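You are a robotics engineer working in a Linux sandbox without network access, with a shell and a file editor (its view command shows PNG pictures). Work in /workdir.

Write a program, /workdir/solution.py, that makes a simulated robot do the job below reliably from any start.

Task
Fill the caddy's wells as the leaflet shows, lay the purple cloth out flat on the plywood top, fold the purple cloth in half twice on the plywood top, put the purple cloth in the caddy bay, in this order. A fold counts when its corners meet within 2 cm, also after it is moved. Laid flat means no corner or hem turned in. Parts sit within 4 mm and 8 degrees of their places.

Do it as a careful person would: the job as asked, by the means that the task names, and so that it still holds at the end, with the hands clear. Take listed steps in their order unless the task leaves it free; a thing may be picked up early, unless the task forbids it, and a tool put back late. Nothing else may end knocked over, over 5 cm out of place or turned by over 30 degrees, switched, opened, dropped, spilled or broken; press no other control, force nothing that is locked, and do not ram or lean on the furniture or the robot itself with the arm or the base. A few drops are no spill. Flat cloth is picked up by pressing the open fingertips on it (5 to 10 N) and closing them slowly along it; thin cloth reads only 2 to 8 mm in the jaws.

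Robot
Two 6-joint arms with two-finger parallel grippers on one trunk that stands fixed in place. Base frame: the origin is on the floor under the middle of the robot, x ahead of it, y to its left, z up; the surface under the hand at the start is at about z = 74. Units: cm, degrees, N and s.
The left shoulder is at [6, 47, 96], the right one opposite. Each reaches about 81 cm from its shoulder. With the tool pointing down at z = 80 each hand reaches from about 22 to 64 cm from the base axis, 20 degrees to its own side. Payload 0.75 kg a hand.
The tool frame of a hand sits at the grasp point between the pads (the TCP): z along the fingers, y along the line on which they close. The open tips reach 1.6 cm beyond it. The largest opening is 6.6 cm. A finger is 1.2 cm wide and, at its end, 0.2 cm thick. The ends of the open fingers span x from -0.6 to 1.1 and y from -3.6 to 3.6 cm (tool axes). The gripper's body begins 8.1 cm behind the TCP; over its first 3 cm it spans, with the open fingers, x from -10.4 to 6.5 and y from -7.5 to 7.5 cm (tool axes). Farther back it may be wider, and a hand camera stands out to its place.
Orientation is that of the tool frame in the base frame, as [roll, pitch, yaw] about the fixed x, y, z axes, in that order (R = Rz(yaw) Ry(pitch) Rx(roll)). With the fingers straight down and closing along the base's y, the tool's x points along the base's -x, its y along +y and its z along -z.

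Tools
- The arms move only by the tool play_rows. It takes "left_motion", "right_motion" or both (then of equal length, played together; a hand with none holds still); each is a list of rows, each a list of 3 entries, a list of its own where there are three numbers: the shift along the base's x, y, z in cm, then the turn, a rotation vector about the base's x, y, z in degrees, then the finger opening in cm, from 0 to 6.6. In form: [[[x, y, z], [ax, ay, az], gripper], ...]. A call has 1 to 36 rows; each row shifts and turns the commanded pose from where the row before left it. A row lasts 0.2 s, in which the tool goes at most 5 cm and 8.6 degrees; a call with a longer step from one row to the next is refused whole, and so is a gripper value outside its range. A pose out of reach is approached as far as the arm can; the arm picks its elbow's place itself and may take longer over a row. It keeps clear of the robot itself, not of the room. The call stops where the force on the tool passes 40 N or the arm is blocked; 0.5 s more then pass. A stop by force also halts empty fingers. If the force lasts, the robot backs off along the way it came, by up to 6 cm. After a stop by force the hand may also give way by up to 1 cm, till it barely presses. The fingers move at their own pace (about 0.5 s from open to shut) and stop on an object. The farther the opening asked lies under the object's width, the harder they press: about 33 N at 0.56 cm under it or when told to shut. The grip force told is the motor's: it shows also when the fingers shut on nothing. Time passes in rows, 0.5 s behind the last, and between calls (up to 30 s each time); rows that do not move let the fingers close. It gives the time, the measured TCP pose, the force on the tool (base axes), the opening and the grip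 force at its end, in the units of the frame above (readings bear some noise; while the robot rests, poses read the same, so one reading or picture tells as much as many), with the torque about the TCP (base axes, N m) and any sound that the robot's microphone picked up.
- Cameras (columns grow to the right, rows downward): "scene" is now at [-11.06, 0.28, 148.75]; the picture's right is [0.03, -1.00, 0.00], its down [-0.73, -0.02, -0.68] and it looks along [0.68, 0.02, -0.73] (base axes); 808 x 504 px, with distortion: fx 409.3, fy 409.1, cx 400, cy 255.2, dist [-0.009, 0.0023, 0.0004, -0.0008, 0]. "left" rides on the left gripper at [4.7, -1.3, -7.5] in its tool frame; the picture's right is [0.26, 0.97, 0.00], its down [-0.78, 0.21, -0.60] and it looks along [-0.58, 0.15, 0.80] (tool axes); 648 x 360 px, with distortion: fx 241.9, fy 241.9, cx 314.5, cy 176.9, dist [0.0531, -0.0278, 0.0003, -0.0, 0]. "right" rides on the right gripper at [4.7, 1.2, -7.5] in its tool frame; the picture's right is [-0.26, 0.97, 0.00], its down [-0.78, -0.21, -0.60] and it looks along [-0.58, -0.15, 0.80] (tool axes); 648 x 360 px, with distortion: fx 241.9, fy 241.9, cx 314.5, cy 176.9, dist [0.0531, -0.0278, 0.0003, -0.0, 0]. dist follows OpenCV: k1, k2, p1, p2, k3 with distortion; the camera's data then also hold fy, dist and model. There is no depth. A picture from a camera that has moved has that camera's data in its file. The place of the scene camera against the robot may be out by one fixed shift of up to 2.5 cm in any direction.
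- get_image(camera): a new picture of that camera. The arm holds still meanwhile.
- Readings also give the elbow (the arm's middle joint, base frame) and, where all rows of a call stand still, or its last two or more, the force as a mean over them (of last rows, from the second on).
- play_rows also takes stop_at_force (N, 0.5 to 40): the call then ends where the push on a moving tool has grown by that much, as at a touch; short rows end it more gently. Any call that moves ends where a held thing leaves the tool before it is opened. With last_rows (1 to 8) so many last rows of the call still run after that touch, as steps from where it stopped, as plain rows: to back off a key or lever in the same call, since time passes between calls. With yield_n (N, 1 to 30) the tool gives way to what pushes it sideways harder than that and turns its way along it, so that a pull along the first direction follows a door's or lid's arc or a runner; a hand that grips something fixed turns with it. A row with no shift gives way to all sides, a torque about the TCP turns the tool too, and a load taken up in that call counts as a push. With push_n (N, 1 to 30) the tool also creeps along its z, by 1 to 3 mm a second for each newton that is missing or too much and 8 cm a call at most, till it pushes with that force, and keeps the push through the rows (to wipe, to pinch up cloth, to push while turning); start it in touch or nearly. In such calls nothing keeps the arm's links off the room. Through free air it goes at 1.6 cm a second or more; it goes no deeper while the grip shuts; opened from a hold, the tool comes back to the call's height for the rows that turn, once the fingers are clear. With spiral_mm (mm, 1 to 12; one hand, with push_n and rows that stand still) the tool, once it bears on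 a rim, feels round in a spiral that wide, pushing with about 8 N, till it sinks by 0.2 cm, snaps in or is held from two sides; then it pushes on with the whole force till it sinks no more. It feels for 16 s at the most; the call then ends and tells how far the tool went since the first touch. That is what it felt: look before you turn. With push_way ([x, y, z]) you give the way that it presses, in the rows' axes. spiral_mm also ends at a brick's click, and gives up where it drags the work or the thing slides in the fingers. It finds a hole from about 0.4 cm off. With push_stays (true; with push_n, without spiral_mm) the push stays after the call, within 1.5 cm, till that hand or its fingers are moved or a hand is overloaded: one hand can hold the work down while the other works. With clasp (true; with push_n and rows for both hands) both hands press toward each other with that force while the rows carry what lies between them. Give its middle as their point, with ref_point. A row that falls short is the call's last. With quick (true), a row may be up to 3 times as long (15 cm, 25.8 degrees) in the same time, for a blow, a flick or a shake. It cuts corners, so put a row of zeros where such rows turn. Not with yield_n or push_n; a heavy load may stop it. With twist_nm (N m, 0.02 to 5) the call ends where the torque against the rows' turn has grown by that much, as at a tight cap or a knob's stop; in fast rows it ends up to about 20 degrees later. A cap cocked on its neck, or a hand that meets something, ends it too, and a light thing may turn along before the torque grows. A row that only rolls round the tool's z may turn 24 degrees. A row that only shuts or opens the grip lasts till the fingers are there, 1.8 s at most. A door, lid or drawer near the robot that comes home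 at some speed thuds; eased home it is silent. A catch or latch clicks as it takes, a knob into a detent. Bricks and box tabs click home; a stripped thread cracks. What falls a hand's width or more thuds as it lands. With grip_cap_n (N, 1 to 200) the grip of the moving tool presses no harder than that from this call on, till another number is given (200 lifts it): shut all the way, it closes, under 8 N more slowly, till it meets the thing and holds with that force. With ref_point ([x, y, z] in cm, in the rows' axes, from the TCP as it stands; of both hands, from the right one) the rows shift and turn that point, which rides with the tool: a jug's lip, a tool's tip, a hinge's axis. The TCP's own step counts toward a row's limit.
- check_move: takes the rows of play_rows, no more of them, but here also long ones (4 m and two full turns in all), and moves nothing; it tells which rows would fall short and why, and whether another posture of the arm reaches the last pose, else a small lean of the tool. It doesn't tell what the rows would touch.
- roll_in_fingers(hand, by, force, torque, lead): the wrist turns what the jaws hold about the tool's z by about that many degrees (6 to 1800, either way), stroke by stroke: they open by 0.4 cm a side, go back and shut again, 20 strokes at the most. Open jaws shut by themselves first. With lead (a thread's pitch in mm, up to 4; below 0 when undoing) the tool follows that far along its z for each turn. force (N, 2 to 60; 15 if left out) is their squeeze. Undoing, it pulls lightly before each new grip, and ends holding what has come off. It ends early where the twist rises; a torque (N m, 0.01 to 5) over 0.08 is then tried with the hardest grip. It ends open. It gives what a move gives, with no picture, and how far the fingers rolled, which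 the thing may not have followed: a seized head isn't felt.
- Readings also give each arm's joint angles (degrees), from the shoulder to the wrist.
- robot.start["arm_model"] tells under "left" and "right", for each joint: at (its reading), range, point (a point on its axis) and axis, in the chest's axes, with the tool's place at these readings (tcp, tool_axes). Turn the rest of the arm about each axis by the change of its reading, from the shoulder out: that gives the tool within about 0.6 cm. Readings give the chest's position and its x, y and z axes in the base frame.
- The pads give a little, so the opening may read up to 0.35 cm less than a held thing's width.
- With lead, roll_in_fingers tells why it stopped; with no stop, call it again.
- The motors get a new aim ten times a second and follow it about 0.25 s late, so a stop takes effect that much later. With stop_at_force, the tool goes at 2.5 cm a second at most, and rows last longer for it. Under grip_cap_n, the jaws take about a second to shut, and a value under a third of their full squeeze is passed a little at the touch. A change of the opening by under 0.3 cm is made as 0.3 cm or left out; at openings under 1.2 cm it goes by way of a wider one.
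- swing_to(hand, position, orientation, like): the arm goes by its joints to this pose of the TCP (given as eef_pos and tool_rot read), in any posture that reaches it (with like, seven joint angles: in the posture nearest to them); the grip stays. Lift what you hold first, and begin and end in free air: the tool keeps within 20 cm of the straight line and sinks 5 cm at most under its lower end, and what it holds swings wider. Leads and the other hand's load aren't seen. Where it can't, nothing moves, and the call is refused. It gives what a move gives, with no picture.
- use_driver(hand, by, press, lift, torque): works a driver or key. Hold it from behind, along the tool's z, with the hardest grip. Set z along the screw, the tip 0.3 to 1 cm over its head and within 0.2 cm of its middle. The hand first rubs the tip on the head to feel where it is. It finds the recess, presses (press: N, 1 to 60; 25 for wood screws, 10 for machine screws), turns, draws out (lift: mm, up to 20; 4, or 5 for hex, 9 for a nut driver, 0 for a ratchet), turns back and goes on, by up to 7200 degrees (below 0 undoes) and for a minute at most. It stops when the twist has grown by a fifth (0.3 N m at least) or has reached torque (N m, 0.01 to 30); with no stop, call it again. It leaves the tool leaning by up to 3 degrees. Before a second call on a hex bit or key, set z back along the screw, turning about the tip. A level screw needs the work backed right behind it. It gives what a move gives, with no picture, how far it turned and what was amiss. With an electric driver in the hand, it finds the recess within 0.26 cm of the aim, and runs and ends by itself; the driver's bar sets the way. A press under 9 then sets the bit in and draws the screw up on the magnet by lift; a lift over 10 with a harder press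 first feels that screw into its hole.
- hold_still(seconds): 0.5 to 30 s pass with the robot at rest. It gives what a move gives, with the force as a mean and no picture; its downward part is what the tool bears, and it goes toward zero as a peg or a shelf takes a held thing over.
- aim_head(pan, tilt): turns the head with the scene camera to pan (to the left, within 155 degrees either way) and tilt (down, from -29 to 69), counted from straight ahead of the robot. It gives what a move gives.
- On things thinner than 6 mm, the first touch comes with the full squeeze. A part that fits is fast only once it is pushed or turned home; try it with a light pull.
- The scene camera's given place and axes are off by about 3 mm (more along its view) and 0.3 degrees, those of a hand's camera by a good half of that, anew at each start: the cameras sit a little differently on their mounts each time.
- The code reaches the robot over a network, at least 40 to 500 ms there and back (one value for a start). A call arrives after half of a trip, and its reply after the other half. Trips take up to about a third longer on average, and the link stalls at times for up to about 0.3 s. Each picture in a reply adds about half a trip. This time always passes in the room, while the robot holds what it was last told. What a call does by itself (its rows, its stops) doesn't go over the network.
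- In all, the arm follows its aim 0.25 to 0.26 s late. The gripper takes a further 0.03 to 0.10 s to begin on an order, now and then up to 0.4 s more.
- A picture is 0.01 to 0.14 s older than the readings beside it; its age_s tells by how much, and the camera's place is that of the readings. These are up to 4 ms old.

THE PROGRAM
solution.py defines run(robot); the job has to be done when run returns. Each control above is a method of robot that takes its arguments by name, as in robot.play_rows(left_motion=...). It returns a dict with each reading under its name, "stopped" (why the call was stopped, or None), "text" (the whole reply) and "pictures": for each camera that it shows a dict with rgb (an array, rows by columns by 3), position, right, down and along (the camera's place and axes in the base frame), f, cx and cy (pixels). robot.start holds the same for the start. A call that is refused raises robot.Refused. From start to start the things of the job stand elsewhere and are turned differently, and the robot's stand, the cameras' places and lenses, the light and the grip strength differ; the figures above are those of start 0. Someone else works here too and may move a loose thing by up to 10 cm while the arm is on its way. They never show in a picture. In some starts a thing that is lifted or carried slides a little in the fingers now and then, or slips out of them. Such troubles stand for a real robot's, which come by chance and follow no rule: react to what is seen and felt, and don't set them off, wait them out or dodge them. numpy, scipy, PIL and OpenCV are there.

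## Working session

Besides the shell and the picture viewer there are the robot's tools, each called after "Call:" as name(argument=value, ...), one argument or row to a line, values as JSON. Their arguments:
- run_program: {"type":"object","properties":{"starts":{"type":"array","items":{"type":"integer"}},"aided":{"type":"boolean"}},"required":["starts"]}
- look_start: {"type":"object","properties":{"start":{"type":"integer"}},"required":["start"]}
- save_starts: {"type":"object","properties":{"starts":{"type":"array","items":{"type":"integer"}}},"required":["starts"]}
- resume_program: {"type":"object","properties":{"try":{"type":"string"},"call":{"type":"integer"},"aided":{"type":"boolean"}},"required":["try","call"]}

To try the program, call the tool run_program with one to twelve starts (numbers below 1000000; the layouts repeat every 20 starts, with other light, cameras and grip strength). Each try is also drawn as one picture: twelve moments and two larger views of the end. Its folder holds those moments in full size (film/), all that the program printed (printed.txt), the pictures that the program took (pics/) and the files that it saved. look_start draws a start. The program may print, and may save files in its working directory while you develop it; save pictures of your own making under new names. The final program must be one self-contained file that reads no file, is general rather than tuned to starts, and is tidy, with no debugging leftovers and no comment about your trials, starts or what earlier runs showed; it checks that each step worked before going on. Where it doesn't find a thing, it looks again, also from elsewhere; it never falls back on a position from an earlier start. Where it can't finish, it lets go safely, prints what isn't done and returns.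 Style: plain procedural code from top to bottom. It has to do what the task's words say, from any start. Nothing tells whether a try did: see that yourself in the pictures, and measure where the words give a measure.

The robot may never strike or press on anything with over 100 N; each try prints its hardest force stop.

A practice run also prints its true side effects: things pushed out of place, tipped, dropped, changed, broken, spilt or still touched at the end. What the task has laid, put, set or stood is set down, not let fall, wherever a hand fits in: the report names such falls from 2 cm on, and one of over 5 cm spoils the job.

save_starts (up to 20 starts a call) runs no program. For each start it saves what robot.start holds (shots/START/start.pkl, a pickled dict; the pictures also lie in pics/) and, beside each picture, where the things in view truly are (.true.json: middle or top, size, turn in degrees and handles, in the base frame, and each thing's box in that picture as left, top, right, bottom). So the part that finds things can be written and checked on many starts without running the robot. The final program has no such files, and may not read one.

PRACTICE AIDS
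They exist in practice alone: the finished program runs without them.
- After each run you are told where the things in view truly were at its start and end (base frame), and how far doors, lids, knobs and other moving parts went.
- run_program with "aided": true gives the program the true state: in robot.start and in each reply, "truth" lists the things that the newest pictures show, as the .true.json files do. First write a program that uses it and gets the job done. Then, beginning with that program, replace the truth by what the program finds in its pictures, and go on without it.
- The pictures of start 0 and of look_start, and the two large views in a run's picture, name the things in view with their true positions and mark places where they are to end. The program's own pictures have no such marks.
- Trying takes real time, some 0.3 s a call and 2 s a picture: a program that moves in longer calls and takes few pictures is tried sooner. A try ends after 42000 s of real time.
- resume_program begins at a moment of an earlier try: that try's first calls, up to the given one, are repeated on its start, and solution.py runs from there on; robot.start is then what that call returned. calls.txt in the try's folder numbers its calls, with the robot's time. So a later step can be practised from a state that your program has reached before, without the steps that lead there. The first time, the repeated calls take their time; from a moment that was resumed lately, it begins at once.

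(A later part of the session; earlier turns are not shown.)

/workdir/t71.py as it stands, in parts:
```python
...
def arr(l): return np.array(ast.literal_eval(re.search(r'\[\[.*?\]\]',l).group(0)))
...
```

```bash
cd /workdir && cat t112.py && python3 t112.py 044 045 058 | cut -c1-220
```

```text
import re,ast,glob,sys,numpy as np
from t71 import arr
for d in sorted(sum([glob.glob('runs/%s_start*'%r) for r in sys.argv[1:]],[])):
    L=open(d+'/log.txt').read().split('\n');st={};pos={};leans=[];tips={}
    for l in L:
        if 'easiest' in l: leans.append(l[l.index('('):])
        if 'GAPS flat' in l:
            c=arr(l);m=c.mean(0);pos={('F' if c[i,0]>m[0] else 'N')+('L' if c[i,1]>m[1] else 'R'):i for i in range(4)};st={}
        elif 'GAPS fold2' in l: st['f2']=arr(l)*[1,-1,1]
        elif 'f2' in st:
            if 'GAPS shoved' in l: st['sh']=arr(l)*[-1,1,1]
            elif 'GAPS bay' in l and 'bay' not in st: st['bay']=arr(l)*[-1,1,1]
            m=re.search(r'FLAPS (shut|laid 3) left tip (\[.*?\]) hold ([\d.]+)',l)
            if m: tips[m[1]]=(ast.literal_eval(m[2])[2]-74,float(m[3]))
    if 'bay' not in st: continue
    o=[pos[p] for p in ('NR','FR','FL','NL')]
    r={k:v[o]-v[o][:2].mean(0) for k,v in st.items()}
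    print(d[14:],'creep FL %+.1f NL %+.1f  x %+.1f'%(*(r['bay']-r['sh'])[2:,1],(r['bay']-r['sh'])[2:,0].mean()),leans[-3:],{k:np.round(v,2).tolist() for k,v in tips.items()})
140 creep FL -0.6 NL -0.9  x +0.3 ['(2.0, 75, 20)', '(3.599950196296402, 0, 0)', '(0.0, 75, 0)'] {'shut': [0.5, 0.37], 'laid 3': [2.2, 0.37]}
141 creep FL -0.4 NL -0.5  x -0.2 ['(3.5, 70, 20)', '(5.6993783788551085, 0, 0)', '(1.5, 70, 0)'] {'shut': [0.7, 0.4], 'laid 3': [2.8, 0.37]}
142 creep FL -0.7 NL -0.7  x +0.5 ['(8.0, 55, 20)', '(1.1999984325380268, 0, 0)', '(7.5, 50, 0)'] {'shut': [0.7, 0.38], 'laid 3': [2.1, 0.38]}
143 creep FL -0.8 NL -0.7  x -0.1 ['(5.0, 65, 20)', '(1.7998903579627588, 0, 0)', '(4.5, 60, 0)'] {'shut': [0.8, 0.55], 'laid 3': [2.2, 0.44]}
144 creep FL -0.5 NL -0.6  x +0.1 ['(5.0, 65, 20)', '(2.999952720961013, 0, 0)', '(3.0, 65, 0)'] {'shut': [0.6, 0.39], 'laid 3': [2.2, 0.37]}
145 creep FL -0.9 NL -1.4  x -0.1 ['(5.0, 65, 20)', '(1.4999775461689187, 0, 0)', '(4.5, 60, 0)'] {'shut': [0.7, 0.65], 'laid 3': [2.4, 0.52]}
146 creep FL -0.6 NL -0.4  x +0.2 ['(0.0, 75, 0)', '(16.948770354534936, 3, 10)', '(1.0, 75, 10)'] {'shut': [0.5, 0.39], 'laid 3': [3.3, 0.39]}
147 creep FL -1.0 NL -1.5  x +0.7 ['(5.0, 65, 20)', '(1.799997273789966, 0, 0)', '(4.5, 60, 0)'] {'shut': [0.9, 0.36], 'laid 3': [2.2, 0.34]}
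148 creep FL -0.8 NL -0.9  x -0.0 ['(4.5, 60, 0)', '(2.999999928133281, 0, 0)', '(4.5, 60, 0)'] {'shut': [0.6, 0.38], 'laid 3': [2.2, 0.38]}
149 creep FL -0.7 NL -0.9  x +0.5 ['(5.0, 65, 20)', '(2.999990568116231, 0, 0)', '(4.5, 60, 0)'] {'shut': [0.6, 0.46], 'laid 3': [2.1, 0.45]}
150 creep FL -0.6 NL -1.3  x +0.2 ['(2.0, 75, 20)', '(4.799967855832015, 0, 0)', '(1.5, 70, 0)'] {'shut': [0.8, 0.38], 'laid 3': [2.4, 0.38]}
152 creep FL -0.5 NL -0.8  x -0.1 ['(1.0, 75, 10)', '(5.999928933784364, 0, 0)', '(0.0, 75, 0)'] {'shut': [0.7, 0.41], 'laid 3': [1.9, 0.37]}
153 creep FL -0.2 NL -0.5  x +0.1 ['(1.0, 75, 10)', '(7.199824926533461, 0, 0)', '(0.0, 75, 0)'] {'shut': [0.7, 0.39], 'laid 3': [2.3, 0.36]}
154 creep FL -0.7 NL -0.8  x +0.6 ['(5.0, 65, 20)', '(2.999988046302315, 0, 0)', '(4.5, 60, 0)'] {'shut': [0.7, 0.41], 'laid 3': [2.3, 0.39]}
155 creep FL -1.0 NL -1.0  x -0.1 ['(0.0, 75, 0)', '(4.499897760534548, 0, 0)', '(0.0, 75, 0)'] {'shut': [0.9, 0.39], 'laid 3': [2.3, 0.39]}
156 creep FL -1.1 NL -1.5  x +0.2 ['(5.0, 65, 20)', '(2.09979463895857, 0, 0)', '(3.0, 65, 0)'] {'shut': [0.7, 0.39], 'laid 3': [2.3, 0.39]}
157 creep FL -1.2 NL -1.3  x +0.1 ['(3.5, 70, 20)', '(5.999909319891141, 0, 0)', '(3.0, 65, 0)'] {'shut': [0.8, 0.4], 'laid 3': [1.8, 0.38]}
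158 creep FL -0.7 NL -1.1  x +0.0 ['(2.0, 75, 20)', '(3.599996732519302, 0, 0)', '(1.5, 70, 0)'] {'shut': [0.8, 0.41], 'laid 3': [2.1, 0.39]}
159 creep FL -0.6 NL -1.0  x +0.0 ['(5.0, 65, 20)', '(2.9998148353123844, 0, 0)', '(4.5, 60, 0)'] {'shut': [0.7, 0.39], 'laid 3': [2.3, 0.36]}
160 creep FL -0.9 NL -1.4  x +0.0 ['(2.0, 75, 20)', '(3.5999241536632014, 0, 0)', '(0.0, 75, 0)'] {'shut': [0.5, 0.39], 'laid 3': [2.3, 0.39]}
161 creep FL -0.9 NL -1.1  x +0.1 ['(5.0, 65, 20)', '(5.999922803151235, 0, 0)', '(3.0, 65, 0)'] {'shut': [0.6, 0.42], 'laid 3': [2.1, 0.39]}
162 creep FL -0.4 NL -0.8  x +0.2 ['(8.0, 55, 20)', '(1.1999743096136126, 0, 0)', '(7.5, 50, 0)'] {'shut': [0.8, 0.39], 'laid 3': [2.3, 0.39]}
163 creep FL -1.4 NL -1.8  x +0.9 ['(4.0, 65, 10)', '(1.7999707205446764, 0, 0)', '(4.5, 60, 0)'] {'shut': [0.7, 0.42], 'laid 3': [2.1, 0.39]}
165 creep FL -0.5 NL -0.9  x +0.1 ['(5.0, 65, 20)', '(1.4999954200962125, 0, 0)', '(4.5, 60, 0)'] {'shut': [0.9, 0.4], 'laid 3': [2.1, 0.38]}
168 creep FL -0.4 NL -0.4  x +0.1 ['(3.5, 70, 20)', '(3.2999962893677606, 0, 0)', '(4.5, 60, 0)'] {'shut': [0.5, 0.42], 'laid 3': [3.0, 0.4]}
169 creep FL -0.3 NL -0.4  x -0.0 ['(5.0, 65, 20)', '(2.9999885640354504, 0, 0)', '(3.0, 65, 0)'] {'shut': [0.6, 0.41], 'laid 3': [2.0, 0.4]}
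171 creep FL -1.1 NL -1.3  x +0.0 ['(5.0, 65, 20)', '(2.9999761609465714, 0, 0)', '(4.5, 60, 0)'] {'shut': [0.7, 0.38], 'laid 3': [1.9, 0.36]}
172 creep FL -0.3 NL -0.9  x +0.2 ['(0.0, 75, 0)', '(6.599855755948906, 0, 0)', '(0.0, 75, 0)'] {'shut': [0.7, 0.4], 'laid 3': [2.8, 0.38]}
174 creep FL -0.5 NL -0.7  x -0.1 ['(5.0, 65, 20)', '(2.9999985172716337, 0, 0)', '(4.5, 60, 0)'] {'shut': [0.7, 0.36], 'laid 3': [3.0, 0.36]}
177 creep FL -0.3 NL -0.4  x -0.1 ['(3.5, 70, 20)', '(5.999982696395307, 0, 0)', '(3.0, 65, 0)'] {'shut': [0.9, 0.39], 'laid 3': [1.9, 0.39]}
178 creep FL -0.6 NL -1.0  x +0.2 ['(2.0, 75, 20)', '(3.5999999553448867, 0, 0)', '(1.5, 70, 0)'] {'shut': [0.6, 0.38], 'laid 3': [3.1, 0.38]}
180 creep FL -0.4 NL -0.7  x -0.0 ['(2.0, 75, 20)', '(3.5999981730462647, 0, 0)', '(1.5, 70, 0)'] {'shut': [0.6, 0.39], 'laid 3': [3.2, 0.39]}
183 creep FL -0.6 NL -0.8  x +0.1 ['(5.0, 65, 20)', '(3.358881578175835, 0, -10)', '(5.0, 55, -10)'] {'shut': [1.0, 0.4], 'laid 3': [2.2, 0.4]}
```

```bash
cd /workdir && cat t113.py && python3 t113.py 044 045 058 | cut -c1-220; cat fake4.py
```

```text
# t113.py batch.. : the four corners (NR FR FL NL) from their mean after fold 1 / fold 2 / at the end, in the packet's axes (x across, y outward along), and the worst gap 3D/2D
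import re,ast,glob,sys,numpy as np
from t71 import arr
G=[]
for d in sorted(sum([glob.glob('runs/%s_start*'%r) for r in sys.argv[1:]],[])):
    L=open(d+'/log.txt').read().split('\n');st={};pos={}
    for l in L:
        if 'GAPS flat' in l:
            c=arr(l);m=c.mean(0);pos={('F' if c[i,0]>m[0] else 'N')+('L' if c[i,1]>m[1] else 'R'):i for i in range(4)};st={}
        for t in ('fold1','fold2','end'):
            if 'GAPS '+t in l: st[t]=arr(l)
    if len(st)<3 or len(pos)<4: continue
    o=[pos[p] for p in ('NR','FR','FL','NL')];out=d[9+5:]
    f=st['fold1'][o];out+=' R(%4.1f %4.1f) L(%4.1f %4.1f)'%(f[1,0]-f[0,0],f[0,1]-f[1,1],f[2,0]-f[3,0],f[2,1]-f[3,1])
    g=[]
    for t,sx,sy in(('fold2',1,-1),('end',-1,1)):
        c=st[t][o];c=(c-c[:2].mean(0))*[sx,sy,1]
        D=np.linalg.norm(c[:,None]-c,axis=2).max();E=np.linalg.norm((c[:,None]-c)[...,:2],axis=2).max();g+=[D,E]
        out+=' | x %s y %s z %s %.1f/%.1f%s'%(*[' '.join('%4.1f'%v for v in c[1:,k]) for k in range(3)],D,E,'*' if D>2.0 else ' ')
    print(out);G.append(g)
G=np.array(G);print(len(G),'fail 3D',((G[:,0]>2)|(G[:,2]>2)).sum(),'2D',((G[:,1]>2)|(G[:,3]>2)).sum(),np.median(G,0).round(2))
140 R( 0.1  0.0) L( 1.2  1.5) | x  0.1 -0.4 -1.5 y -0.0  0.4 -1.4 z  0.1  0.4  0.4 2.1/2.1* | x  0.1 -0.4 -1.1 y  0.1  0.1 -2.1 z  0.1  0.4  0.4 2.5/2.5*
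141 R( 0.4  0.4) L( 0.6 -0.2) | x  0.2 -0.0 -0.4 y  0.1  0.9  0.6 z  0.1 -0.1  0.6 1.1/1.1  | x  0.1  0.1 -0.4 y  0.1  0.4  0.0 z  0.3  0.9  0.9 1.4/0.6 
142 R( 0.4 -0.8) L( 0.5  0.4) | x  0.3  0.1 -0.3 y -0.4  0.9  0.2 z  0.3  0.3  0.4 1.3/1.3  | x  0.4  0.6  0.2 y -0.3  0.0 -0.7 z  0.2  0.5  0.6 1.5/1.2 
143 R( 1.2 -0.1) L( 0.3 -0.2) | x  0.6  0.3  0.0 y -0.0  0.9  1.0 z  0.0  0.5  0.6 1.4/1.3  | x  0.5  0.1  0.1 y -0.0  0.3 -0.1 z  0.0  0.6  0.6 1.1/1.1 
144 R( 0.6  0.5) L( 0.6 -0.4) | x  0.2  0.1 -0.3 y  0.2  1.4  1.2 z  0.2  0.1  0.3 1.7/1.6  | x  0.2  0.2  0.2 y  0.3  0.8  0.3 z  0.2  0.4  0.5 1.3/1.2 
145 R( 2.5 -0.3) L( 0.4  0.1) | x  1.1  0.4  0.1 y -0.2  1.0  0.6 z  0.0  0.1  1.0 2.3/2.3* | x  1.0  0.2  0.1 y -0.3  0.1 -0.9 z  0.0  0.3  0.8 2.1/2.1*
146 R( 0.3  0.1) L( 0.7  0.2) | x  0.2  0.1 -0.5 y  0.1  0.4 -0.1 z  0.1  0.7  0.7 1.0/0.8  | x  0.1  0.1 -0.0 y  0.0 -0.1 -1.1 z  0.1  0.7  0.8 1.4/1.1 
147 R( 0.1 -0.2) L( 0.8 -0.1) | x  0.1  0.3 -0.5 y -0.0  1.5  1.5 z  0.1  0.0  0.3 1.6/1.6  | x  0.2  0.7  0.5 y  0.0  0.4 -0.2 z  0.0  0.2  0.5 0.9/0.9 
148 R( 0.3  0.2) L( 0.7 -0.3) | x  0.1  0.8  0.5 y  0.1  0.8  0.6 z  0.0  0.1  0.4 1.3/1.3  | x  0.1  0.9  0.7 y  0.1  0.0 -0.4 z  0.0  0.2  0.5 1.0/0.9 
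149 R( 0.2 -0.4) L( 0.7  0.3) | x  0.1  0.0 -0.5 y -0.2  0.7  0.2 z  0.1  0.1  0.4 0.9/0.9  | x  0.2  0.6  0.8 y -0.0 -0.5 -1.9 z  0.0  0.2  0.5 2.2/2.1*
150 R( 0.1  0.0) L( 0.9 -0.5) | x  0.0 -0.1 -1.0 y  0.1  0.6  0.7 z  0.0  0.0  0.8 1.5/1.2  | x  0.1 -0.1 -0.3 y  0.0 -0.1 -0.8 z  0.0  0.2  0.9 1.2/0.9 
152 R( 0.7  0.5) L( 0.5 -0.6) | x  0.4  0.3 -0.1 y  0.3  0.7  0.8 z  0.0  0.7  0.7 1.4/1.2  | x  0.4  0.4  0.2 y  0.2  0.2 -0.2 z  0.0  0.6  0.7 1.0/0.9 
153 R( 0.1 -0.1) L( 0.5  0.0) | x  0.1  0.0 -0.4 y -0.1  0.8  0.5 z  0.1  0.3  0.4 0.9/0.9  | x  0.1  0.1  0.4 y -0.0  0.2 -1.0 z  0.0  0.3  0.4 1.3/1.2 
154 R(-2.6 -0.4) L( 0.6 -0.4) | x -1.4  0.9  0.4 y  0.2  0.1 -0.1 z  0.0  0.3  0.8 2.7/2.7* | x -1.2  1.8  1.9 y  0.0 -0.8 -1.8 z  0.0  0.4  0.5 3.7/3.7*
155 R(-0.1  0.2) L(-1.1 -1.7) | x -0.0 -1.3 -0.2 y  0.1 -0.6  1.2 z  0.1  1.2  2.0 2.5/2.1* | x -0.0 -1.8  0.2 y  0.2 -1.5 -0.0 z  0.0  1.1  1.9 2.6/2.4*
156 R( 0.0 -0.2) L( 0.6  0.1) | x  0.0  0.0 -0.6 y -0.0  0.9  0.6 z  0.1  0.2  0.4 0.9/0.9  | x  0.1  0.1 -0.3 y -0.1 -0.4 -1.2 z  0.1  0.3  0.4 1.3/1.2 
157 R( 0.3 -0.1) L( 0.2 -0.2) | x  0.1 -0.9 -0.2 y -0.0 -1.2 -0.3 z  0.2  2.1  2.9 3.1/1.6* | x  0.1 -0.7  0.1 y  0.0 -2.0 -1.3 z  0.1  2.0  2.9 3.4/2.2*
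158 R( 1.8  1.7) L( 0.5 -0.4) | x  0.9  0.9  0.4 y  0.8  1.8  1.9 z  0.0  0.4  0.6 3.2/3.2* | x  0.9  0.8  0.8 y  0.8  0.9  0.5 z  0.1  0.4  0.5 2.5/2.4*
159 R( 0.4  0.2) L( 0.4 -0.2) | x  0.1  0.5  0.1 y  0.0  0.5  0.2 z  0.1  0.5  1.2 1.4/0.9  | x  0.2  0.6  0.7 y  0.1 -0.2 -0.8 z  0.1  0.6  1.2 1.8/1.2 
160 R(-0.2 -0.6) L( 0.4 -0.1) | x  0.1 -0.2 -0.8 y -0.2  0.2 -0.1 z  0.1  0.5  1.4 1.7/0.9  | x  0.1 -0.1 -0.5 y -0.2 -0.6 -1.3 z  0.0  0.6  1.2 1.9/1.5 
161 R( 0.5  0.0) L( 0.5 -0.6) | x  0.2  0.0 -0.4 y -0.0  0.8  0.9 z  0.0  0.2  0.5 1.2/1.1  | x  0.2  0.1  0.1 y  0.0 -0.2 -0.5 z  0.1  0.2  0.4 0.8/0.6 
162 R( 0.2  0.2) L( 0.6 -0.4) | x  0.1 -0.6 -0.9 y  0.1  0.6  0.6 z  0.1  0.0  0.3 1.1/1.1  | x  0.1 -0.3 -0.1 y  0.0 -0.1 -0.4 z  0.1  0.2  0.6 0.8/0.4 
163 R( 0.3 -0.1) L( 0.5  0.1) | x  0.1  0.4  0.2 y -0.0  1.2  0.5 z  0.1  0.3  0.9 1.4/1.3  | x  0.1  1.3  1.4 y -0.1 -0.4 -1.6 z  0.1  0.3  0.9 2.5/2.3*
165 R( 0.2 -0.5) L( 0.7  0.0) | x  0.1 -0.2 -1.4 y -0.2  1.2  1.1 z  0.2 -0.3  0.3 2.0/2.0  | x  0.2 -0.2 -0.9 y -0.2  0.6  0.1 z  0.1 -0.2  0.6 1.3/1.2 
168 R( 0.7 -0.6) L( 0.3  0.2) | x  0.3  0.8  0.4 y -0.0 -0.6 -1.2 z  0.0  0.0  0.9 1.8/1.5  | x  0.3  0.9  1.1 y  0.0 -1.1 -2.4 z  0.0  0.0  1.0 3.0/2.8*
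169 R( 0.3  0.0) L( 0.3 -0.2) | x  0.2  0.6 -0.1 y -0.0  0.9  0.9 z  0.1  0.2  1.6 1.9/1.1  | x  0.0  0.6  0.0 y  0.0  0.5  0.2 z  0.1  0.2  1.6 1.7/0.9 
171 R(-0.9 -0.8) L( 0.5  0.5) | x -0.2  0.5  0.0 y -0.4  0.8  0.4 z  0.1  2.0  2.2 2.3/1.3* | x -0.1  0.8  0.4 y -0.2 -0.1 -0.7 z  0.1  1.9  2.1 2.4/0.9*
172 R(-0.1 -0.7) L( 0.6  0.2) | x  0.1  0.1 -0.4 y -0.1  0.5 -0.0 z  0.4  0.4  0.6 1.0/0.7  | x  0.1 -0.0  0.1 y -0.1  0.2 -1.2 z  0.4  0.5  0.7 1.7/1.4 
174 R(-1.2  0.5) L( 0.6 -0.6) | x -0.5  0.9  0.6 y  0.2 -0.2 -0.1 z  0.1  0.2  0.4 1.5/1.5  | x -0.5  0.7  0.7 y  0.4 -0.6 -0.9 z  0.1  0.3  0.5 1.8/1.8 
177 R( 0.3  0.6) L( 0.8 -0.6) | x  0.1  0.5 -0.2 y  0.3  0.7  0.7 z  0.0  0.2  1.3 1.7/1.2  | x  0.1  0.6  0.1 y  0.2  0.3  0.2 z  0.0  0.2  1.2 1.4/0.9 
178 R(-0.6  0.5) L( 0.1 -1.0) | x -0.3 -1.6 -0.4 y  0.1 -1.0  0.4 z  0.0  0.1  0.1 2.1/2.1* | x -0.3 -1.5  0.1 y  0.2 -1.4 -0.6 z  0.0  0.0  0.2 2.2/2.2*
180 R(-0.6  0.5) L( 0.2 -0.6) | x -0.3 -0.3 -0.4 y  0.2  0.1  0.2 z  0.0  0.8  0.9 1.3/0.8  | x -0.1 -0.2  0.1 y  0.2 -0.4 -0.8 z  0.0  1.0  0.9 1.3/1.0 
183 R( 0.6  0.4) L( 0.6 -0.3) | x  0.3  0.0 -0.2 y  0.1  1.4  0.9 z  0.0  0.2  0.4 1.6/1.6  | x  0.3  0.1  0.1 y  0.0  0.6  0.0 z  0.0  0.2  0.5 0.8/0.8 
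33 fail 3D 11 2D 10 [1.5  1.27 1.46 1.22]
# dry run of the cloth steps with a drawn cloth: fake4.py LAYOUT
import sys,os,numpy as np,lib0,cv2
src=open('/workdir/solution.py').read();G={};exec(compile(src,'solution.py','exec'),G)
S,T=lib0.load(int(sys.argv[1]));os.chdir('/tmp')
A=np.array
st={'poly':A([[38,20],[55,24],[50,38],[40,36.]]),'n':0}
class Fake:
    class Refused(Exception): pass
    def __init__(s):
        s.start=dict(S,truth=list(T.values()))
        s.pose={h:G['reading'](s.start,h) for h in ('left','right')};s.cmd=dict(s.pose);s.g={'left':6.6,'right':6.6};s.t=0;s.first=True
        s.mount={}
        for h in s.pose:
            c=G['camera_of'](S['pictures'][h]);p,r=s.pose[h];s.mount[h]=(r.T@(c['pos']-p),c['axes']@r)
    def rep(s):
        d=dict(t=s.t,stopped=None,text='',pictures={},truth=list(T.values()))
        for h,(p,r) in s.pose.items():
            d.update({h+'_eef_pos':list(p),h+'_tool_rot':list(G['Rotation'].from_matrix(r).as_euler('xyz',degrees=True)),h+'_opening':max(.2,s.g[h]),h+'_contact_force':[0,0,0],h+'_gripper_force':0})
        return d
    def play_rows(s,**k):
        n=0
        for h in s.pose:
            rows=k.get(h+'_motion',[]);assert len(rows)<=36;n=max(n,len(rows))
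            for a,b,g in rows:
                assert np.linalg.norm(a)<=5 and np.linalg.norm(b)<=8.6 and 0<=g<=6.6,(a,b,g)
                s.cmd[h]=(s.cmd[h][0]+a,G['rot_vec'](b)@s.cmd[h][1]);s.g[h]=g
                qc=G['inverse'](h,*s.cmd[h]);q=G['inverse'](h,*s.pose[h]);one=np.ones(6)
                s.pose[h]=G['forward'](h,np.clip(q,qc-G['joint_lead'](qc,one),qc-G['joint_lead'](qc,-one)))
                st.setdefault('track',[]).append((h,s.pose[h],g))
        s.t+=.2*n+.6
        return s.rep()
    def aim_head(s,**k): return s.rep()
    def hold_still(s,**k): return s.rep()
    def get_image(s,camera):
        p=dict(S['pictures'][camera])
        if s.first: s.first=False
        else:
            if camera!='scene':
                pos,rot=s.pose[camera];m=s.mount[camera];ax=m[1]@rot.T
                p.update(position=pos+rot@m[0],right=ax[0],down=ax[1],along=ax[2])
            cam=G['camera_of'](p);im=np.full(p['rgb'].shape,(200,170,125),np.uint8);im[:30]=120
            P=st['poly'];P=np.vstack([np.linspace(a,b,20) for a,b in zip(P,np.roll(P,-1,0))])
            if camera=='scene': cam=G['moved'](cam,st['job']['scene_error'])
            cv2.fillPoly(im,[(G['project'](cam,np.c_[P,np.full(len(P),74.2)])*8).astype(np.int32)],(120,70,150),cv2.LINE_AA,3);p['rgb']=im
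        return dict(s.rep(),pictures={camera:p})
def after(name,fn):
    f=G[name]
    def g(job,*a):
        st['job']=job;t0=job['time'];r=f(job,*a);fn(job,r,*a);print(name,round(job['time']-t0,1),r if name!='find_caddy' else '');return r
    G[name]=g
box=G['box_corners']
G['calibrate']=lambda job,h:True
after('find_caddy',lambda *a:0)
G['track_caddy']=lambda *a:True;G['fill_wells']=lambda *a:True
after('folding_place',lambda job,r:st.update(goal=r))
after('hang_and_lay',lambda job,*a:st.update(poly=A([[26,45],[54,33],[66,45],[54,57.]])))
def slid(job,r,start,end,*more):
    if more: st['poly']=st['poly']+end-start; return
    st['n']+=1;n=st['n']
    cutbox=lambda m,y,c:m+G['turned'](A([[15,15-c],[15-c,15],[-15,15],[-15,-15],[15,-15]]),y)
    if n<=3: st['poly']=cutbox(A([45,40]),20,2.3)
    elif n<=4: st['poly']=box(A([45,40]),20,(27,30))
    elif n<=7: st['poly']=box(A([45,40]),20,(27,30))
    elif n<=8: st['poly']=box(A([47,G['left_edge'](job,47)-19]),100,(27,30))
    elif n<=9: st['poly']=cutbox(A([45,40]),20,2.3)
    elif n<=11: st['poly']=cutbox(A([45,40]),20,2.3)
    elif n<=12: st['poly']=box(A([45,40]),20,(30,30))
    else: st['poly']=box(st['goal'][0]+[.5,.4],2,(30,30))
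after('slide',slid)
after('fold_once',lambda job,*a:st.update(poly=box(A([max(29.5,G['near_edge'](job)+1)+7,st['goal'][0][1]+1]),1,(14.8,29.7))))
after('fold_again',lambda job,r,*a:st.update(poly=box(r[0]+[.2,.2],1,(14.8,14.8))))
after('shove',lambda job,r,start,yaw,swing,end,back=0:st.update(poly=G['turned'](st['poly']-start,swing*.88+.7)+end+[.1,-.1]))
after('put_in_bay',lambda job,*a:st.update(poly=box(G['bay_middle'](job)+[0,1.5],1,(14.8,14.8))))
if os.path.exists('log.txt'): os.remove('log.txt')
G['run'](Fake())
job=st['job'];worst={}
for h,(p,r),g in st['track']:
    P=p+G['hand_points'](round(g,1))@r.T
    for k,v in (('things',G['clearance'](job,P).min()),('caddy',G['caddy_distance'](job,P).min()),('margin',G['joint_margin'](G['inverse'](h,p,r)))):
        if v<worst.get((h,k),(99,))[0]: worst[h,k]=(round(float(v),1),p.round(0).tolist())
print(worst)
```

```bash
cd /workdir && cat t111.py; cat > t116.py <<'E'
# mean offsets (upper - lower corners) at each stage of the transport
import re,ast,glob,sys,numpy as np
from t71 import arr
R={}
for d in sorted(sum([glob.glob('runs/%s_start*'%r) for r in sys.argv[1:]],[])):
    L=open(d+'/log.txt').read().split('\n');st={};pos={};n=0
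    for l in L:
        if 'GAPS flat' in l:
            c=arr(l);m=c.mean(0);pos={('F' if c[i,0]>m[0] else 'N')+('L' if c[i,1]>m[1] else 'R'):i for i in range(4)};st={};n=0
        elif 'GAPS fold2' in l: st['f2']=arr(l)*[1,-1,1]
        elif 'f2' in st:
            if 'GAPS turned' in l:
                n+=1;c=arr(l)
                if n==1: st['t1']=c[:,[1,0,2]]*[1,1,1]
                else: st['t2']=c*[-1,1,1]
            if 'GAPS shoved' in l: st['sh']=arr(l)*[-1,1,1]
            elif 'GAPS bay' in l and 'bay' not in st: st['bay']=arr(l)*[-1,1,1]
            m=re.search(r'FLAPS (open|shut|hung 3|landed 3|laid 3) left tip (\[.*?\]) hold ([\d.]+) (.*) top',l)
            if m: st[m[1]]=np.array([ast.literal_eval(x) for x in re.findall(r'\[.*?\]',m[4])])*[-1,1,1]
    if 'bay' not in st: continue
    o=[pos[p] for p in ('NR','FR','FL','NL')]
    for k,v in st.items():
        v=v[o];R.setdefault(k,[]).append(np.r_[(v[1:]-v[0]).ravel(),v[0]] - 0)
np.set_printoptions(precision=2,suppress=True,linewidth=200)
for k,v in R.items():
    v=np.array(v);print('%-9s'%k,len(v),'FR',np.median(v[:,:3],0),'FL',np.median(v[:,3:6],0),'NL',np.median(v[:,6:9],0),'sd NL',np.std(v[:,6:9],0),'NR',np.median(v[:,9:],0))
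E
python3 t116.py 044 045 058
```

```text
# all four corners through the transport, relative to the lower two (x outward at the hems, y outward at the open end, z)
import re,ast,glob,sys,numpy as np
from t71 import arr
for d in sorted(sum([glob.glob('runs/'+r+'*') for r in sys.argv[1:]],[])):
    L=open(d+'/log.txt').read().split('\n');st={};pos={}
    for l in L:
        if 'GAPS flat' in l:
            c=arr(l);m=c.mean(0);pos={('F' if c[i,0]>m[0] else 'N')+('L' if c[i,1]>m[1] else 'R'):i for i in range(4)};st={}
        elif 'GAPS fold2' in l: st['f2']=arr(l)*[1,-1,1]
        elif 'f2' in st:
            if 'GAPS shoved' in l: st['sh']=arr(l)*[-1,1,1]
            elif 'GAPS bay' in l: st['bay']=arr(l)*[-1,1,1]
            m=re.search(r'FLAPS (shut|hung 3|landed 3|laid 3) left.*?A(\[.*?\]) B(\[.*?\]) C(\[.*?\]) D(\[.*?\])',l)
            if m: st[m[1]]=np.array([ast.literal_eval(m[k]) for k in (2,3,4,5)])*[-1,1,1]+[0,0,74.1]
    if 'bay' not in st: continue
    print(d[5:],[l[l.index('grip'):] for l in L if '] grip [' in l][-1:])
    for k,v in st.items():
        c=v[[pos[p] for p in ('NR','FR','FL','NL')]]; m=c[:2].mean(0); 
        print('   %-9s'%k,' '.join('%s %+.1f,%+.1f,%.1f'%(n,*(p-[m[0],m[1],74.1])) for n,p in zip(('NR','FR','FL','NL'),c)), ' lower at %.1f %.1f'%tuple(m[:2]))
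f2        33 FR [0.3 0.  0.2] FL [0.2 0.7 0.3] NL [-0.2  0.5  0.7] sd NL [0.62 0.78 0.62] NR [ 42.  -40.3  74.1]
t1        33 FR [0.3 0.  0.2] FL [0.4 0.6 0.3] NL [0.  0.3 0.7] sd NL [0.7  0.88 0.63] NR [58.2 40.6 74.1]
t2        33 FR [0.3 0.  0.1] FL [0.4 0.6 0.3] NL [0.1 0.3 0.7] sd NL [0.67 0.88 0.61] NR [-28.   64.2  74.1]
sh        33 FR [0.3 0.1 0.2] FL [0.4 0.7 0.5] NL [0.1 0.4 1.1] sd NL [0.63 0.81 0.72] NR [-29.   69.1  73.7]
open      33 FR [0.3 0.1 0.2] FL [0.4 0.7 0.5] NL [0.1 0.4 1.1] sd NL [0.63 0.81 0.72] NR [ 5.2  2.2 -0.4]
shut      33 FR [0.3 0.  0.2] FL [0.3 0.4 0.7] NL [0.2 0.  1.4] sd NL [0.66 0.9  0.68] NR [ 5.1  1.6 -0.1]
hung 3    33 FR [ 0.8 -0.6  0.1] FL [ 1.2 -0.8  1.2] NL [ 1.2 -2.1  2.3] sd NL [1.4  1.25 1.3 ] NR [ 3.8  3.5 17.2]
landed 3  33 FR [ 0.6 -0.5  0.1] FL [ 1.1 -1.3  1.2] NL [ 1.4 -2.4  1.8] sd NL [0.94 1.07 1.1 ] NR [ 3.7  3.4 10.6]
laid 3    33 FR [ 0.3 -0.1  0.3] FL [ 0.6 -0.4  1.1] NL [ 0.7 -1.2  2. ] sd NL [0.73 0.8  0.88] NR [4.5 3.  1.2]
bay       33 FR [0.2 0.  0.2] FL [ 0.4 -0.2  0.4] NL [ 0.3 -0.6  0.7] sd NL [0.6  0.81 0.58] NR [-32.2   1.2  74.5]
```

```bash
cd /workdir && cat src/room.py | sed -n 1,151p; cat jobat.py; ls runs | grep -E "^(044|045|058)"
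```

```text
# ------------------------------------------- the top and what stands on it

LEAFLET_HEIGHT, LEAFLET_LEAN = 26.0, 23.0
PLATFORM = ((-40.0, -80.0, 0.0), (20.0, 80.0, 83.0))


def beside_caddy(job):
    """Points of the top that lie to both sides of the caddy."""
    local = lattice(np.arange(-8, 17), np.r_[-28:-12, 13:29], [0])
    return job["caddy"]["pos"] + local @ rot_z(job["caddy"]["yaw"]).T


def largest_patch(mask):
    count, labels, stats, _ = cv2.connectedComponentsWithStats(mask.astype(np.uint8))
    return labels == 1 + np.argmax(stats[1:, cv2.CC_STAT_AREA]) if count > 1 else labels > 0


def caddy_mask(job, cam):
    mask = np.zeros(cam["rgb"].shape[:2], np.uint8)
    corners = lattice([-1, 1], [-1, 1], [0, 1]) * [*CADDY_HALF, CADDY_HEIGHT]
    blot(mask, cam, job["caddy"]["pos"] + corners @ rot_z(job["caddy"]["yaw"]).T, 2)
    return mask > 0


def find_top(job, cam):
    """The corners of the visible top, anticlockwise, and the two ends of the leaflet's foot."""
    cell, first = 0.5, np.array([10.0, -90.0])
    classes = colour_classes(cam)
    classes[caddy_mask(job, cam)] = UNSEEN
    pixels = top_view(cam, classes, (first[0], 120), (first[1], 100), job["table"], cell)[2]
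    classes = cv2.remap(classes, pixels, None, cv2.INTER_NEAREST, borderValue=UNSEEN)
    wood = cv2.morphologyEx((classes == WOOD).astype(np.uint8), cv2.MORPH_OPEN, np.ones((9, 9)))
    count, labels, stats, _ = cv2.connectedComponentsWithStats(wood)
    areas = stats[:, cv2.CC_STAT_AREA] * (np.arange(count) > 0)
    if areas.max() * cell ** 2 < 1000:
        return False
    hull = cv2.approxPolyDP(cv2.convexHull(np.argwhere((areas > 0.15 * areas.max())[labels]).astype(np.int32)), 2.0, True)[:, 0]
    job["top"] = first + cell * hull
    covered = cv2.fillConvexPoly(np.zeros_like(wood), hull[:, ::-1], 1) & (1 - wood) & ~np.isin(classes, (UNSEEN, PURPLE))
    sheet = largest_patch(cv2.morphologyEx(covered, cv2.MORPH_OPEN, np.ones((5, 23))))
    columns = np.flatnonzero(sheet.any(0))
    rows = np.argmax(sheet[:, columns], 0)
    clear = (classes[rows - 2, columns] == WOOD) & np.isin(classes[rows + 2, columns], (GREY, PALE))
    job["leaflet"] = None
    if sheet.sum() * cell ** 2 > 200 and clear.sum() > 12:
        far = int(np.percentile(np.argwhere(sheet)[:, 0], 85))
        sides = [at_height(first + cell * np.array([far, column]), job["table"]) for column in np.flatnonzero(sheet[far])[[0, -1]]]
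        job["leaflet"] = leaflet_foot(cam, first + cell * np.c_[rows, columns][clear], sides)
    return True


def leaflet_foot(cam, points, sides):
    """The ends of the leaflet's foot, from points on it and from where its two sides cover the top."""
    agreeing = [np.abs(turned(points - point, -yaw)[:, 0]) < 0.6 for point in points[::2] for yaw in range(-40, 41, 2)]
    points = points[max(agreeing, key=np.sum)]
    middle = at_height(points.mean(0), sides[0][2])
    along = unit([np.polyfit(points[:, 1], points[:, 0], 1)[0], 1, 0])
    normal = np.cross(along, UP) - UP * math.tan(math.radians(LEAFLET_LEAN))
    hits = [cam["pos"] + (side - cam["pos"]) * (normal @ (middle - cam["pos"])) / (normal @ (side - cam["pos"])) for side in sides]
    return np.array([middle + along * (along @ (hit - middle)) for hit in hits])[:, :2]


def inside_top(job, points):
    """How far inside the top's edges the points lie."""
    sides = np.roll(job["top"], -1, 0) - job["top"]
    inward = turned(sides / np.linalg.norm(sides, axis=1, keepdims=True), 90)
    return np.min(points[..., :2] @ inward.T - np.sum(inward * job["top"], 1), axis=-1)


def near_edge(job):
    """The x of the top's near edge. The picture adds its front face to it, or hides it; but it lies before the caddy."""
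    return min(job["top"][:, 0].min() + 2.5, job["caddy"]["pos"][0] - CADDY_HALF[0] - 3.5)


def left_edge(job, x):
    """The y of the top's left edge at x, as the head sees it."""
    ys = np.arange(job["caddy"]["pos"][1], job["top"][:, 1].max() + 1, 0.05)
    return ys[inside_top(job, np.c_[np.full(len(ys), x), ys]) > -0.3].max()


def leaflet_distance(job, points):
    """Distance to the leaflet, which leans back from its foot."""
    if job["leaflet"] is None:
        return np.full(points.shape[:-1], np.inf)
    right, left = job["leaflet"]
    local = (points - at_height(right, job["table"])) @ rot_z(heading(left - right) - 90)
    local[..., 0] -= np.clip(local[..., 2], 0, LEAFLET_HEIGHT) * math.tan(math.radians(LEAFLET_LEAN))
    return box_distance(local, (0, -0.5, -5), (22, np.linalg.norm(left - right) + 0.5, LEAFLET_HEIGHT))


def caddy_local(job, points):
    return (points - job["caddy"]["pos"]) @ rot_z(job["caddy"]["yaw"])


def bay_distance(local):
    return box_distance(local, (WALL - CADDY_HALF[0], WALL - CADDY_HALF[1], BAY_FLOOR), (BAY_END, CADDY_HALF[1] - WALL, 50))


def caddy_distance(job, points):
    local = caddy_local(job, points)
    return np.maximum(box_distance(local, (-CADDY_HALF[0], -CADDY_HALF[1], -5), (*CADDY_HALF, CADDY_HEIGHT)),
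                      -bay_distance(local))


def well_pose(job, name):
    return caddy_point(job["caddy"], *WELLS[name][0], BAY_FLOOR), rot_z(job["caddy"]["yaw"])


def part_poses(job, without=None):
    """Where each part that is known stands or lies."""
    poses = job["loose"] | {name: well_pose(job, name) for name in job["seated"]}
    return {name: pose for name, pose in poses.items() if name != without}


def part_distance(name, pos, rot, points):
    local = (points - pos) @ rot
    return np.min([piece_distance(piece, local) for piece in PARTS[name]], 0)


def clearance(job, points, without=None):
    """The distance from each point to the nearest thing, the top and the caddy left out."""
    points = np.asarray(points, np.float32)
    least = np.minimum(leaflet_distance(job, points) - 0.7, box_distance(points, *PLATFORM) - 0.5)
    for name, (pos, rot) in part_poses(job, without).items():
        near = np.sum((points - middle_of_part(name, (pos, rot)).astype(np.float32)) ** 2, -1) < 10.0 ** 2
        least[near] = np.minimum(least[near], part_distance(name, pos, rot, points[near]))
    return np.minimum(least, 4.0)


def ground_clearance(job, points):
    return np.minimum(points[..., 2] - job["table"], caddy_distance(job, points))


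# A finger at several depths along the tool's z: the span of its x, and its thickness.
FINGER_SECTIONS = [(1.6, 0.1, 1.1, 0.25), (0.6, -0.3, 1.3, 0.55), (-0.5, -0.6, 1.5, 0.9), (-1.7, -0.6, 1.8, 1.3),
                   (-3.0, -0.6, 2.1, 1.75), (-4.5, -0.6, 2.7, 2.3), (-6.3, -1.2, 2.9, 2.7)]
BODY_POINTS = np.vstack([
    lattice([-3, 0, 3], np.linspace(-7.5, 7.5, 9), [-8.1]), lattice([-3, 3], [-7.5, -4, 4, 7.5], [-11]),
    lattice([-3.5, 3.5], [-3.5, 0, 3.5], [-15, -20]),
    *[lattice([x], [-2.6, 0, 2.6], [z]) for x, z in ((3.7, -7.6), (5.6, -6.4), (6.6, -8.3), (6.0, -10.5))],
    *[lattice([x], [-2.8, 0, 2.8], [z]) for x, z in ((-5.5, -9), (-8, -8.5), (-10.4, -9.3), (-13, -11), (-16, -12.5), (-16, -15))]])


@functools.lru_cache(maxsize=64)
def hand_points(opening):
    """Points on the hand's surface, in the tool's axes."""
    finger = np.vstack([lattice(np.linspace(low, high, 3), [opening / 2, opening / 2 + thickness], [z])
                        for z, low, high, thickness in FINGER_SECTIONS])
    return np.vstack([finger, finger * [1, -1, 1], BODY_POINTS])
# jobat.py run:recindex ... -> tmp/res.py with the job as it was after that record; prints the call number to resume from
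import sys,os,pickle,base64,numpy as np,traceback
from runlib import *
class Stop(BaseException): pass
def job_at(d,n):
    R=recs('/workdir/runs/'+d,False);G={}
    exec(compile(open('/workdir/runs/%s/solution.py'%d).read(),'s.py','exec'),G)
    def give(r):
        for p in r['reply']['pictures'].values():
            if 'file' in p: getrgb(p)
        return r['reply']
    class Rb:
        class Refused(Exception): pass
        k=0
        def __getattr__(s,name):
            def call(**a):
                s.k+=1
                if s.k>n: raise Stop()
                assert R[s.k]['name']==name,(s.k,name,R[s.k]['name'])
                return give(R[s.k])
            return call
    rb=Rb();rb.start=give(R[0]);here=os.getcwd();os.chdir('/tmp')
    if os.path.exists('log.txt'): os.remove('log.txt')
    found={}
    def tracer(frame,event,arg):
        if event=='return' and frame.f_code.co_name in('new_job','resumed'): found['job']=arg
    sys.setprofile(tracer)
    try: G['run'](rb)
    except Stop: pass
    finally: sys.setprofile(None);os.chdir(here)
    job=found['job'];truth=job.pop('robot').truth
    calls=len(open('/workdir/runs/%s/calls.txt'%d).read().strip().split('\n'))
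    return job,truth,calls-(len(R)-1)+n
if __name__=='__main__':
    out={}
    for a in sys.argv[1:]:
        d,n=a.split(':');job,truth,call=job_at(d,int(n))
        out[job['time']]=job;print(d,'resume at call',call,job['time'],truth['purple cloth']['own_corners'])
    open('tmp/res.py','w').write('''
import base64 as _b64
_JOBS = %r


def resumed(robot):
    jobs = _pickle.loads(_b64.b64decode(_JOBS))
    job = jobs[min(jobs, key=lambda k: abs(robot.start['t'] - k))]
    job['robot'] = robot
    return job
'''%base64.b64encode(pickle.dumps(out)).decode())
044_start140
044_start141
044_start142
044_start143
044_start144
044_start145
044_start146
044_start147
044_start148
044_start149
044_start150
044_start151
045_start152
045_start153
045_start154
045_start155
045_start156
045_start157
045_start158
045_start159
045_start160
045_start161
045_start162
045_start163
058_start165
058_start168
058_start169
058_start171
058_start172
058_start174
058_start175
058_start177
058_start178
058_start180
058_start181
058_start183
```

```bash
cd /workdir && cat jobs.py; ls tmp/*.pkl | head -20; grep -h "place \[" runs/04[45]_start1*/log.txt | head -3; for d in runs/044_* runs/045_*; do echo $d $(grep -h "FLAT" $d/log.txt | head -1); done
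```

```text
# cached calibrated jobs of runs; look(d, rec) -> job with a fake robot that returns that record
from dev0 import *
import os,re,ast,jobat
def job_of(d):
    f='/workdir/tmp/job_%s.pkl'%d
    if not os.path.exists(f):
        L=open('/workdir/runs/%s/log.txt'%d).read().split('\n')
        n=[int(l[1:].split()[0]) for l in L if '] SEE' in l][0]
        job,truth,call=jobat.job_at(d,n-1);pickle.dump(job,open(f,'wb'))
    return pickle.load(open(f,'rb'))
class Fake:
    def __init__(s,r): s.r=r
    def get_image(s,camera):
        getrgb(s.r['reply']['pictures'][camera]);return s.r['reply']
def at(job,R,i):
    for k in range(i,0,-1):
        if 'left_eef_pos' in R[k]['reply']: take_readings(job,R[k]['reply']);break
    job['robot']=Fake(R[i]);return job
def arr(l): return np.array(ast.literal_eval(re.search(r'\[\[.*\]\]',l).group(0)))
def logof(d): return open('/workdir/runs/%s/log.txt'%d).read().split('\n')
def recno(l): return int(l[1:].split()[0])
tmp/arm.pkl
tmp/cal_008_start0_left.pkl
tmp/cal_008_start10_left.pkl
tmp/cal_008_start11_left.pkl
tmp/cal_008_start1_left.pkl
tmp/cal_008_start2_left.pkl
tmp/cal_008_start3_left.pkl
tmp/cal_008_start4_left.pkl
tmp/cal_008_start5_left.pkl
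tmp/cal_008_start6_left.pkl
tmp/cal_008_start7_left.pkl
tmp/cal_008_start8_left.pkl
tmp/cal_008_start9_left.pkl
tmp/cal_010_start11_left.pkl
tmp/cal_010_start1_left.pkl
tmp/cal_010_start4_left.pkl
tmp/capt_023_start0.pkl
tmp/capt_023_start11.pkl
tmp/capt_023_start18.pkl
tmp/capt_023_start2.pkl
[273 495 562] place [4.15, 2.03] -16.0 23.93 7.06 9
[279 507 578] place [1.76, 2.38] -7.0 12.6 7.06 11
[316 636 770] place [8.53, 17.3] -18.0 228.79 14.96 9
runs/044_start140 [279 507 578] FLAT (array([39.33431947, 18.70394583]), np.float64(-7.0))
runs/044_start141 [322 652 795] FLAT (array([45.38019951, 17.24407247]), np.float64(-7.0))
runs/044_start142 [452 1053 1344] FLAT (array([36.48692862, 27.43055691]), np.float64(0.0))
runs/044_start143 [342 600 715] FLAT (array([34.67687523, 27.00001503]), np.float64(-2.0))
runs/044_start144 [236 476 488] FLAT (array([41.5816932 , 22.52690856]), np.float64(-2.0))
runs/044_start145 [387 755 927] FLAT (array([34.3247856 , 26.09285374]), np.float64(-1.0))
runs/044_start146 [265 574 663] FLAT (array([41.53886136, 9.49446363]), np.float64(-5.0))
runs/044_start147 [361 708 728] FLAT (array([34.33929873, 25.55563065]), np.float64(0.0))
runs/044_start148 [375 699 893] FLAT (array([41.66019541, 25.13940681]), np.float64(2.0))
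runs/044_start149 [256 495 521] FLAT (array([41.06490081, 25.17709918]), np.float64(1.0))
runs/044_start150 [244 553 566] FLAT (array([41.89108319, 20.78026336]), np.float64(-3.0))
runs/044_start151 [371 764 1150] FLAT None
runs/045_start152 [273 576 694] FLAT (array([44.77419266, 12.6804963 ]), np.float64(-3.0))
runs/045_start153 [261 530 629] FLAT (array([42.11126182, 13.48034992]), np.float64(2.0))
runs/045_start154 [534 1193 1447] FLAT (array([40.80094047, 26.33906429]), np.float64(2.0))
runs/045_start155 [403 846 1008] FLAT (array([36.57186924, 13.8135453 ]), np.float64(4.0))
runs/045_start156 [379 746 997] FLAT (array([38.09081974, 25.07080009]), np.float64(2.0))
runs/045_start157 [524 1299 1762] FLAT (array([45.82152241, 17.78586122]), np.float64(4.0))
runs/045_start158 [234 418 461] FLAT (array([39.40238229, 19.58299274]), np.float64(0.0))
runs/045_start159 [219 394 472] FLAT (array([41.96250715, 24.11721235]), np.float64(-4.0))
runs/045_start160 [563 1309 1700] FLAT (array([39.08038483, 17.43274521]), np.float64(-5.0))
runs/045_start161 [286 581 699] FLAT (array([46.03392275, 18.65835732]), np.float64(0.0))
runs/045_start162 [299 552 637] FLAT (array([35.73952377, 31.46682369]), np.float64(1.0))
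runs/045_start163 [261 482 604] FLAT (array([35.94330209, 22.77219317]), np.float64(-6.0))
```

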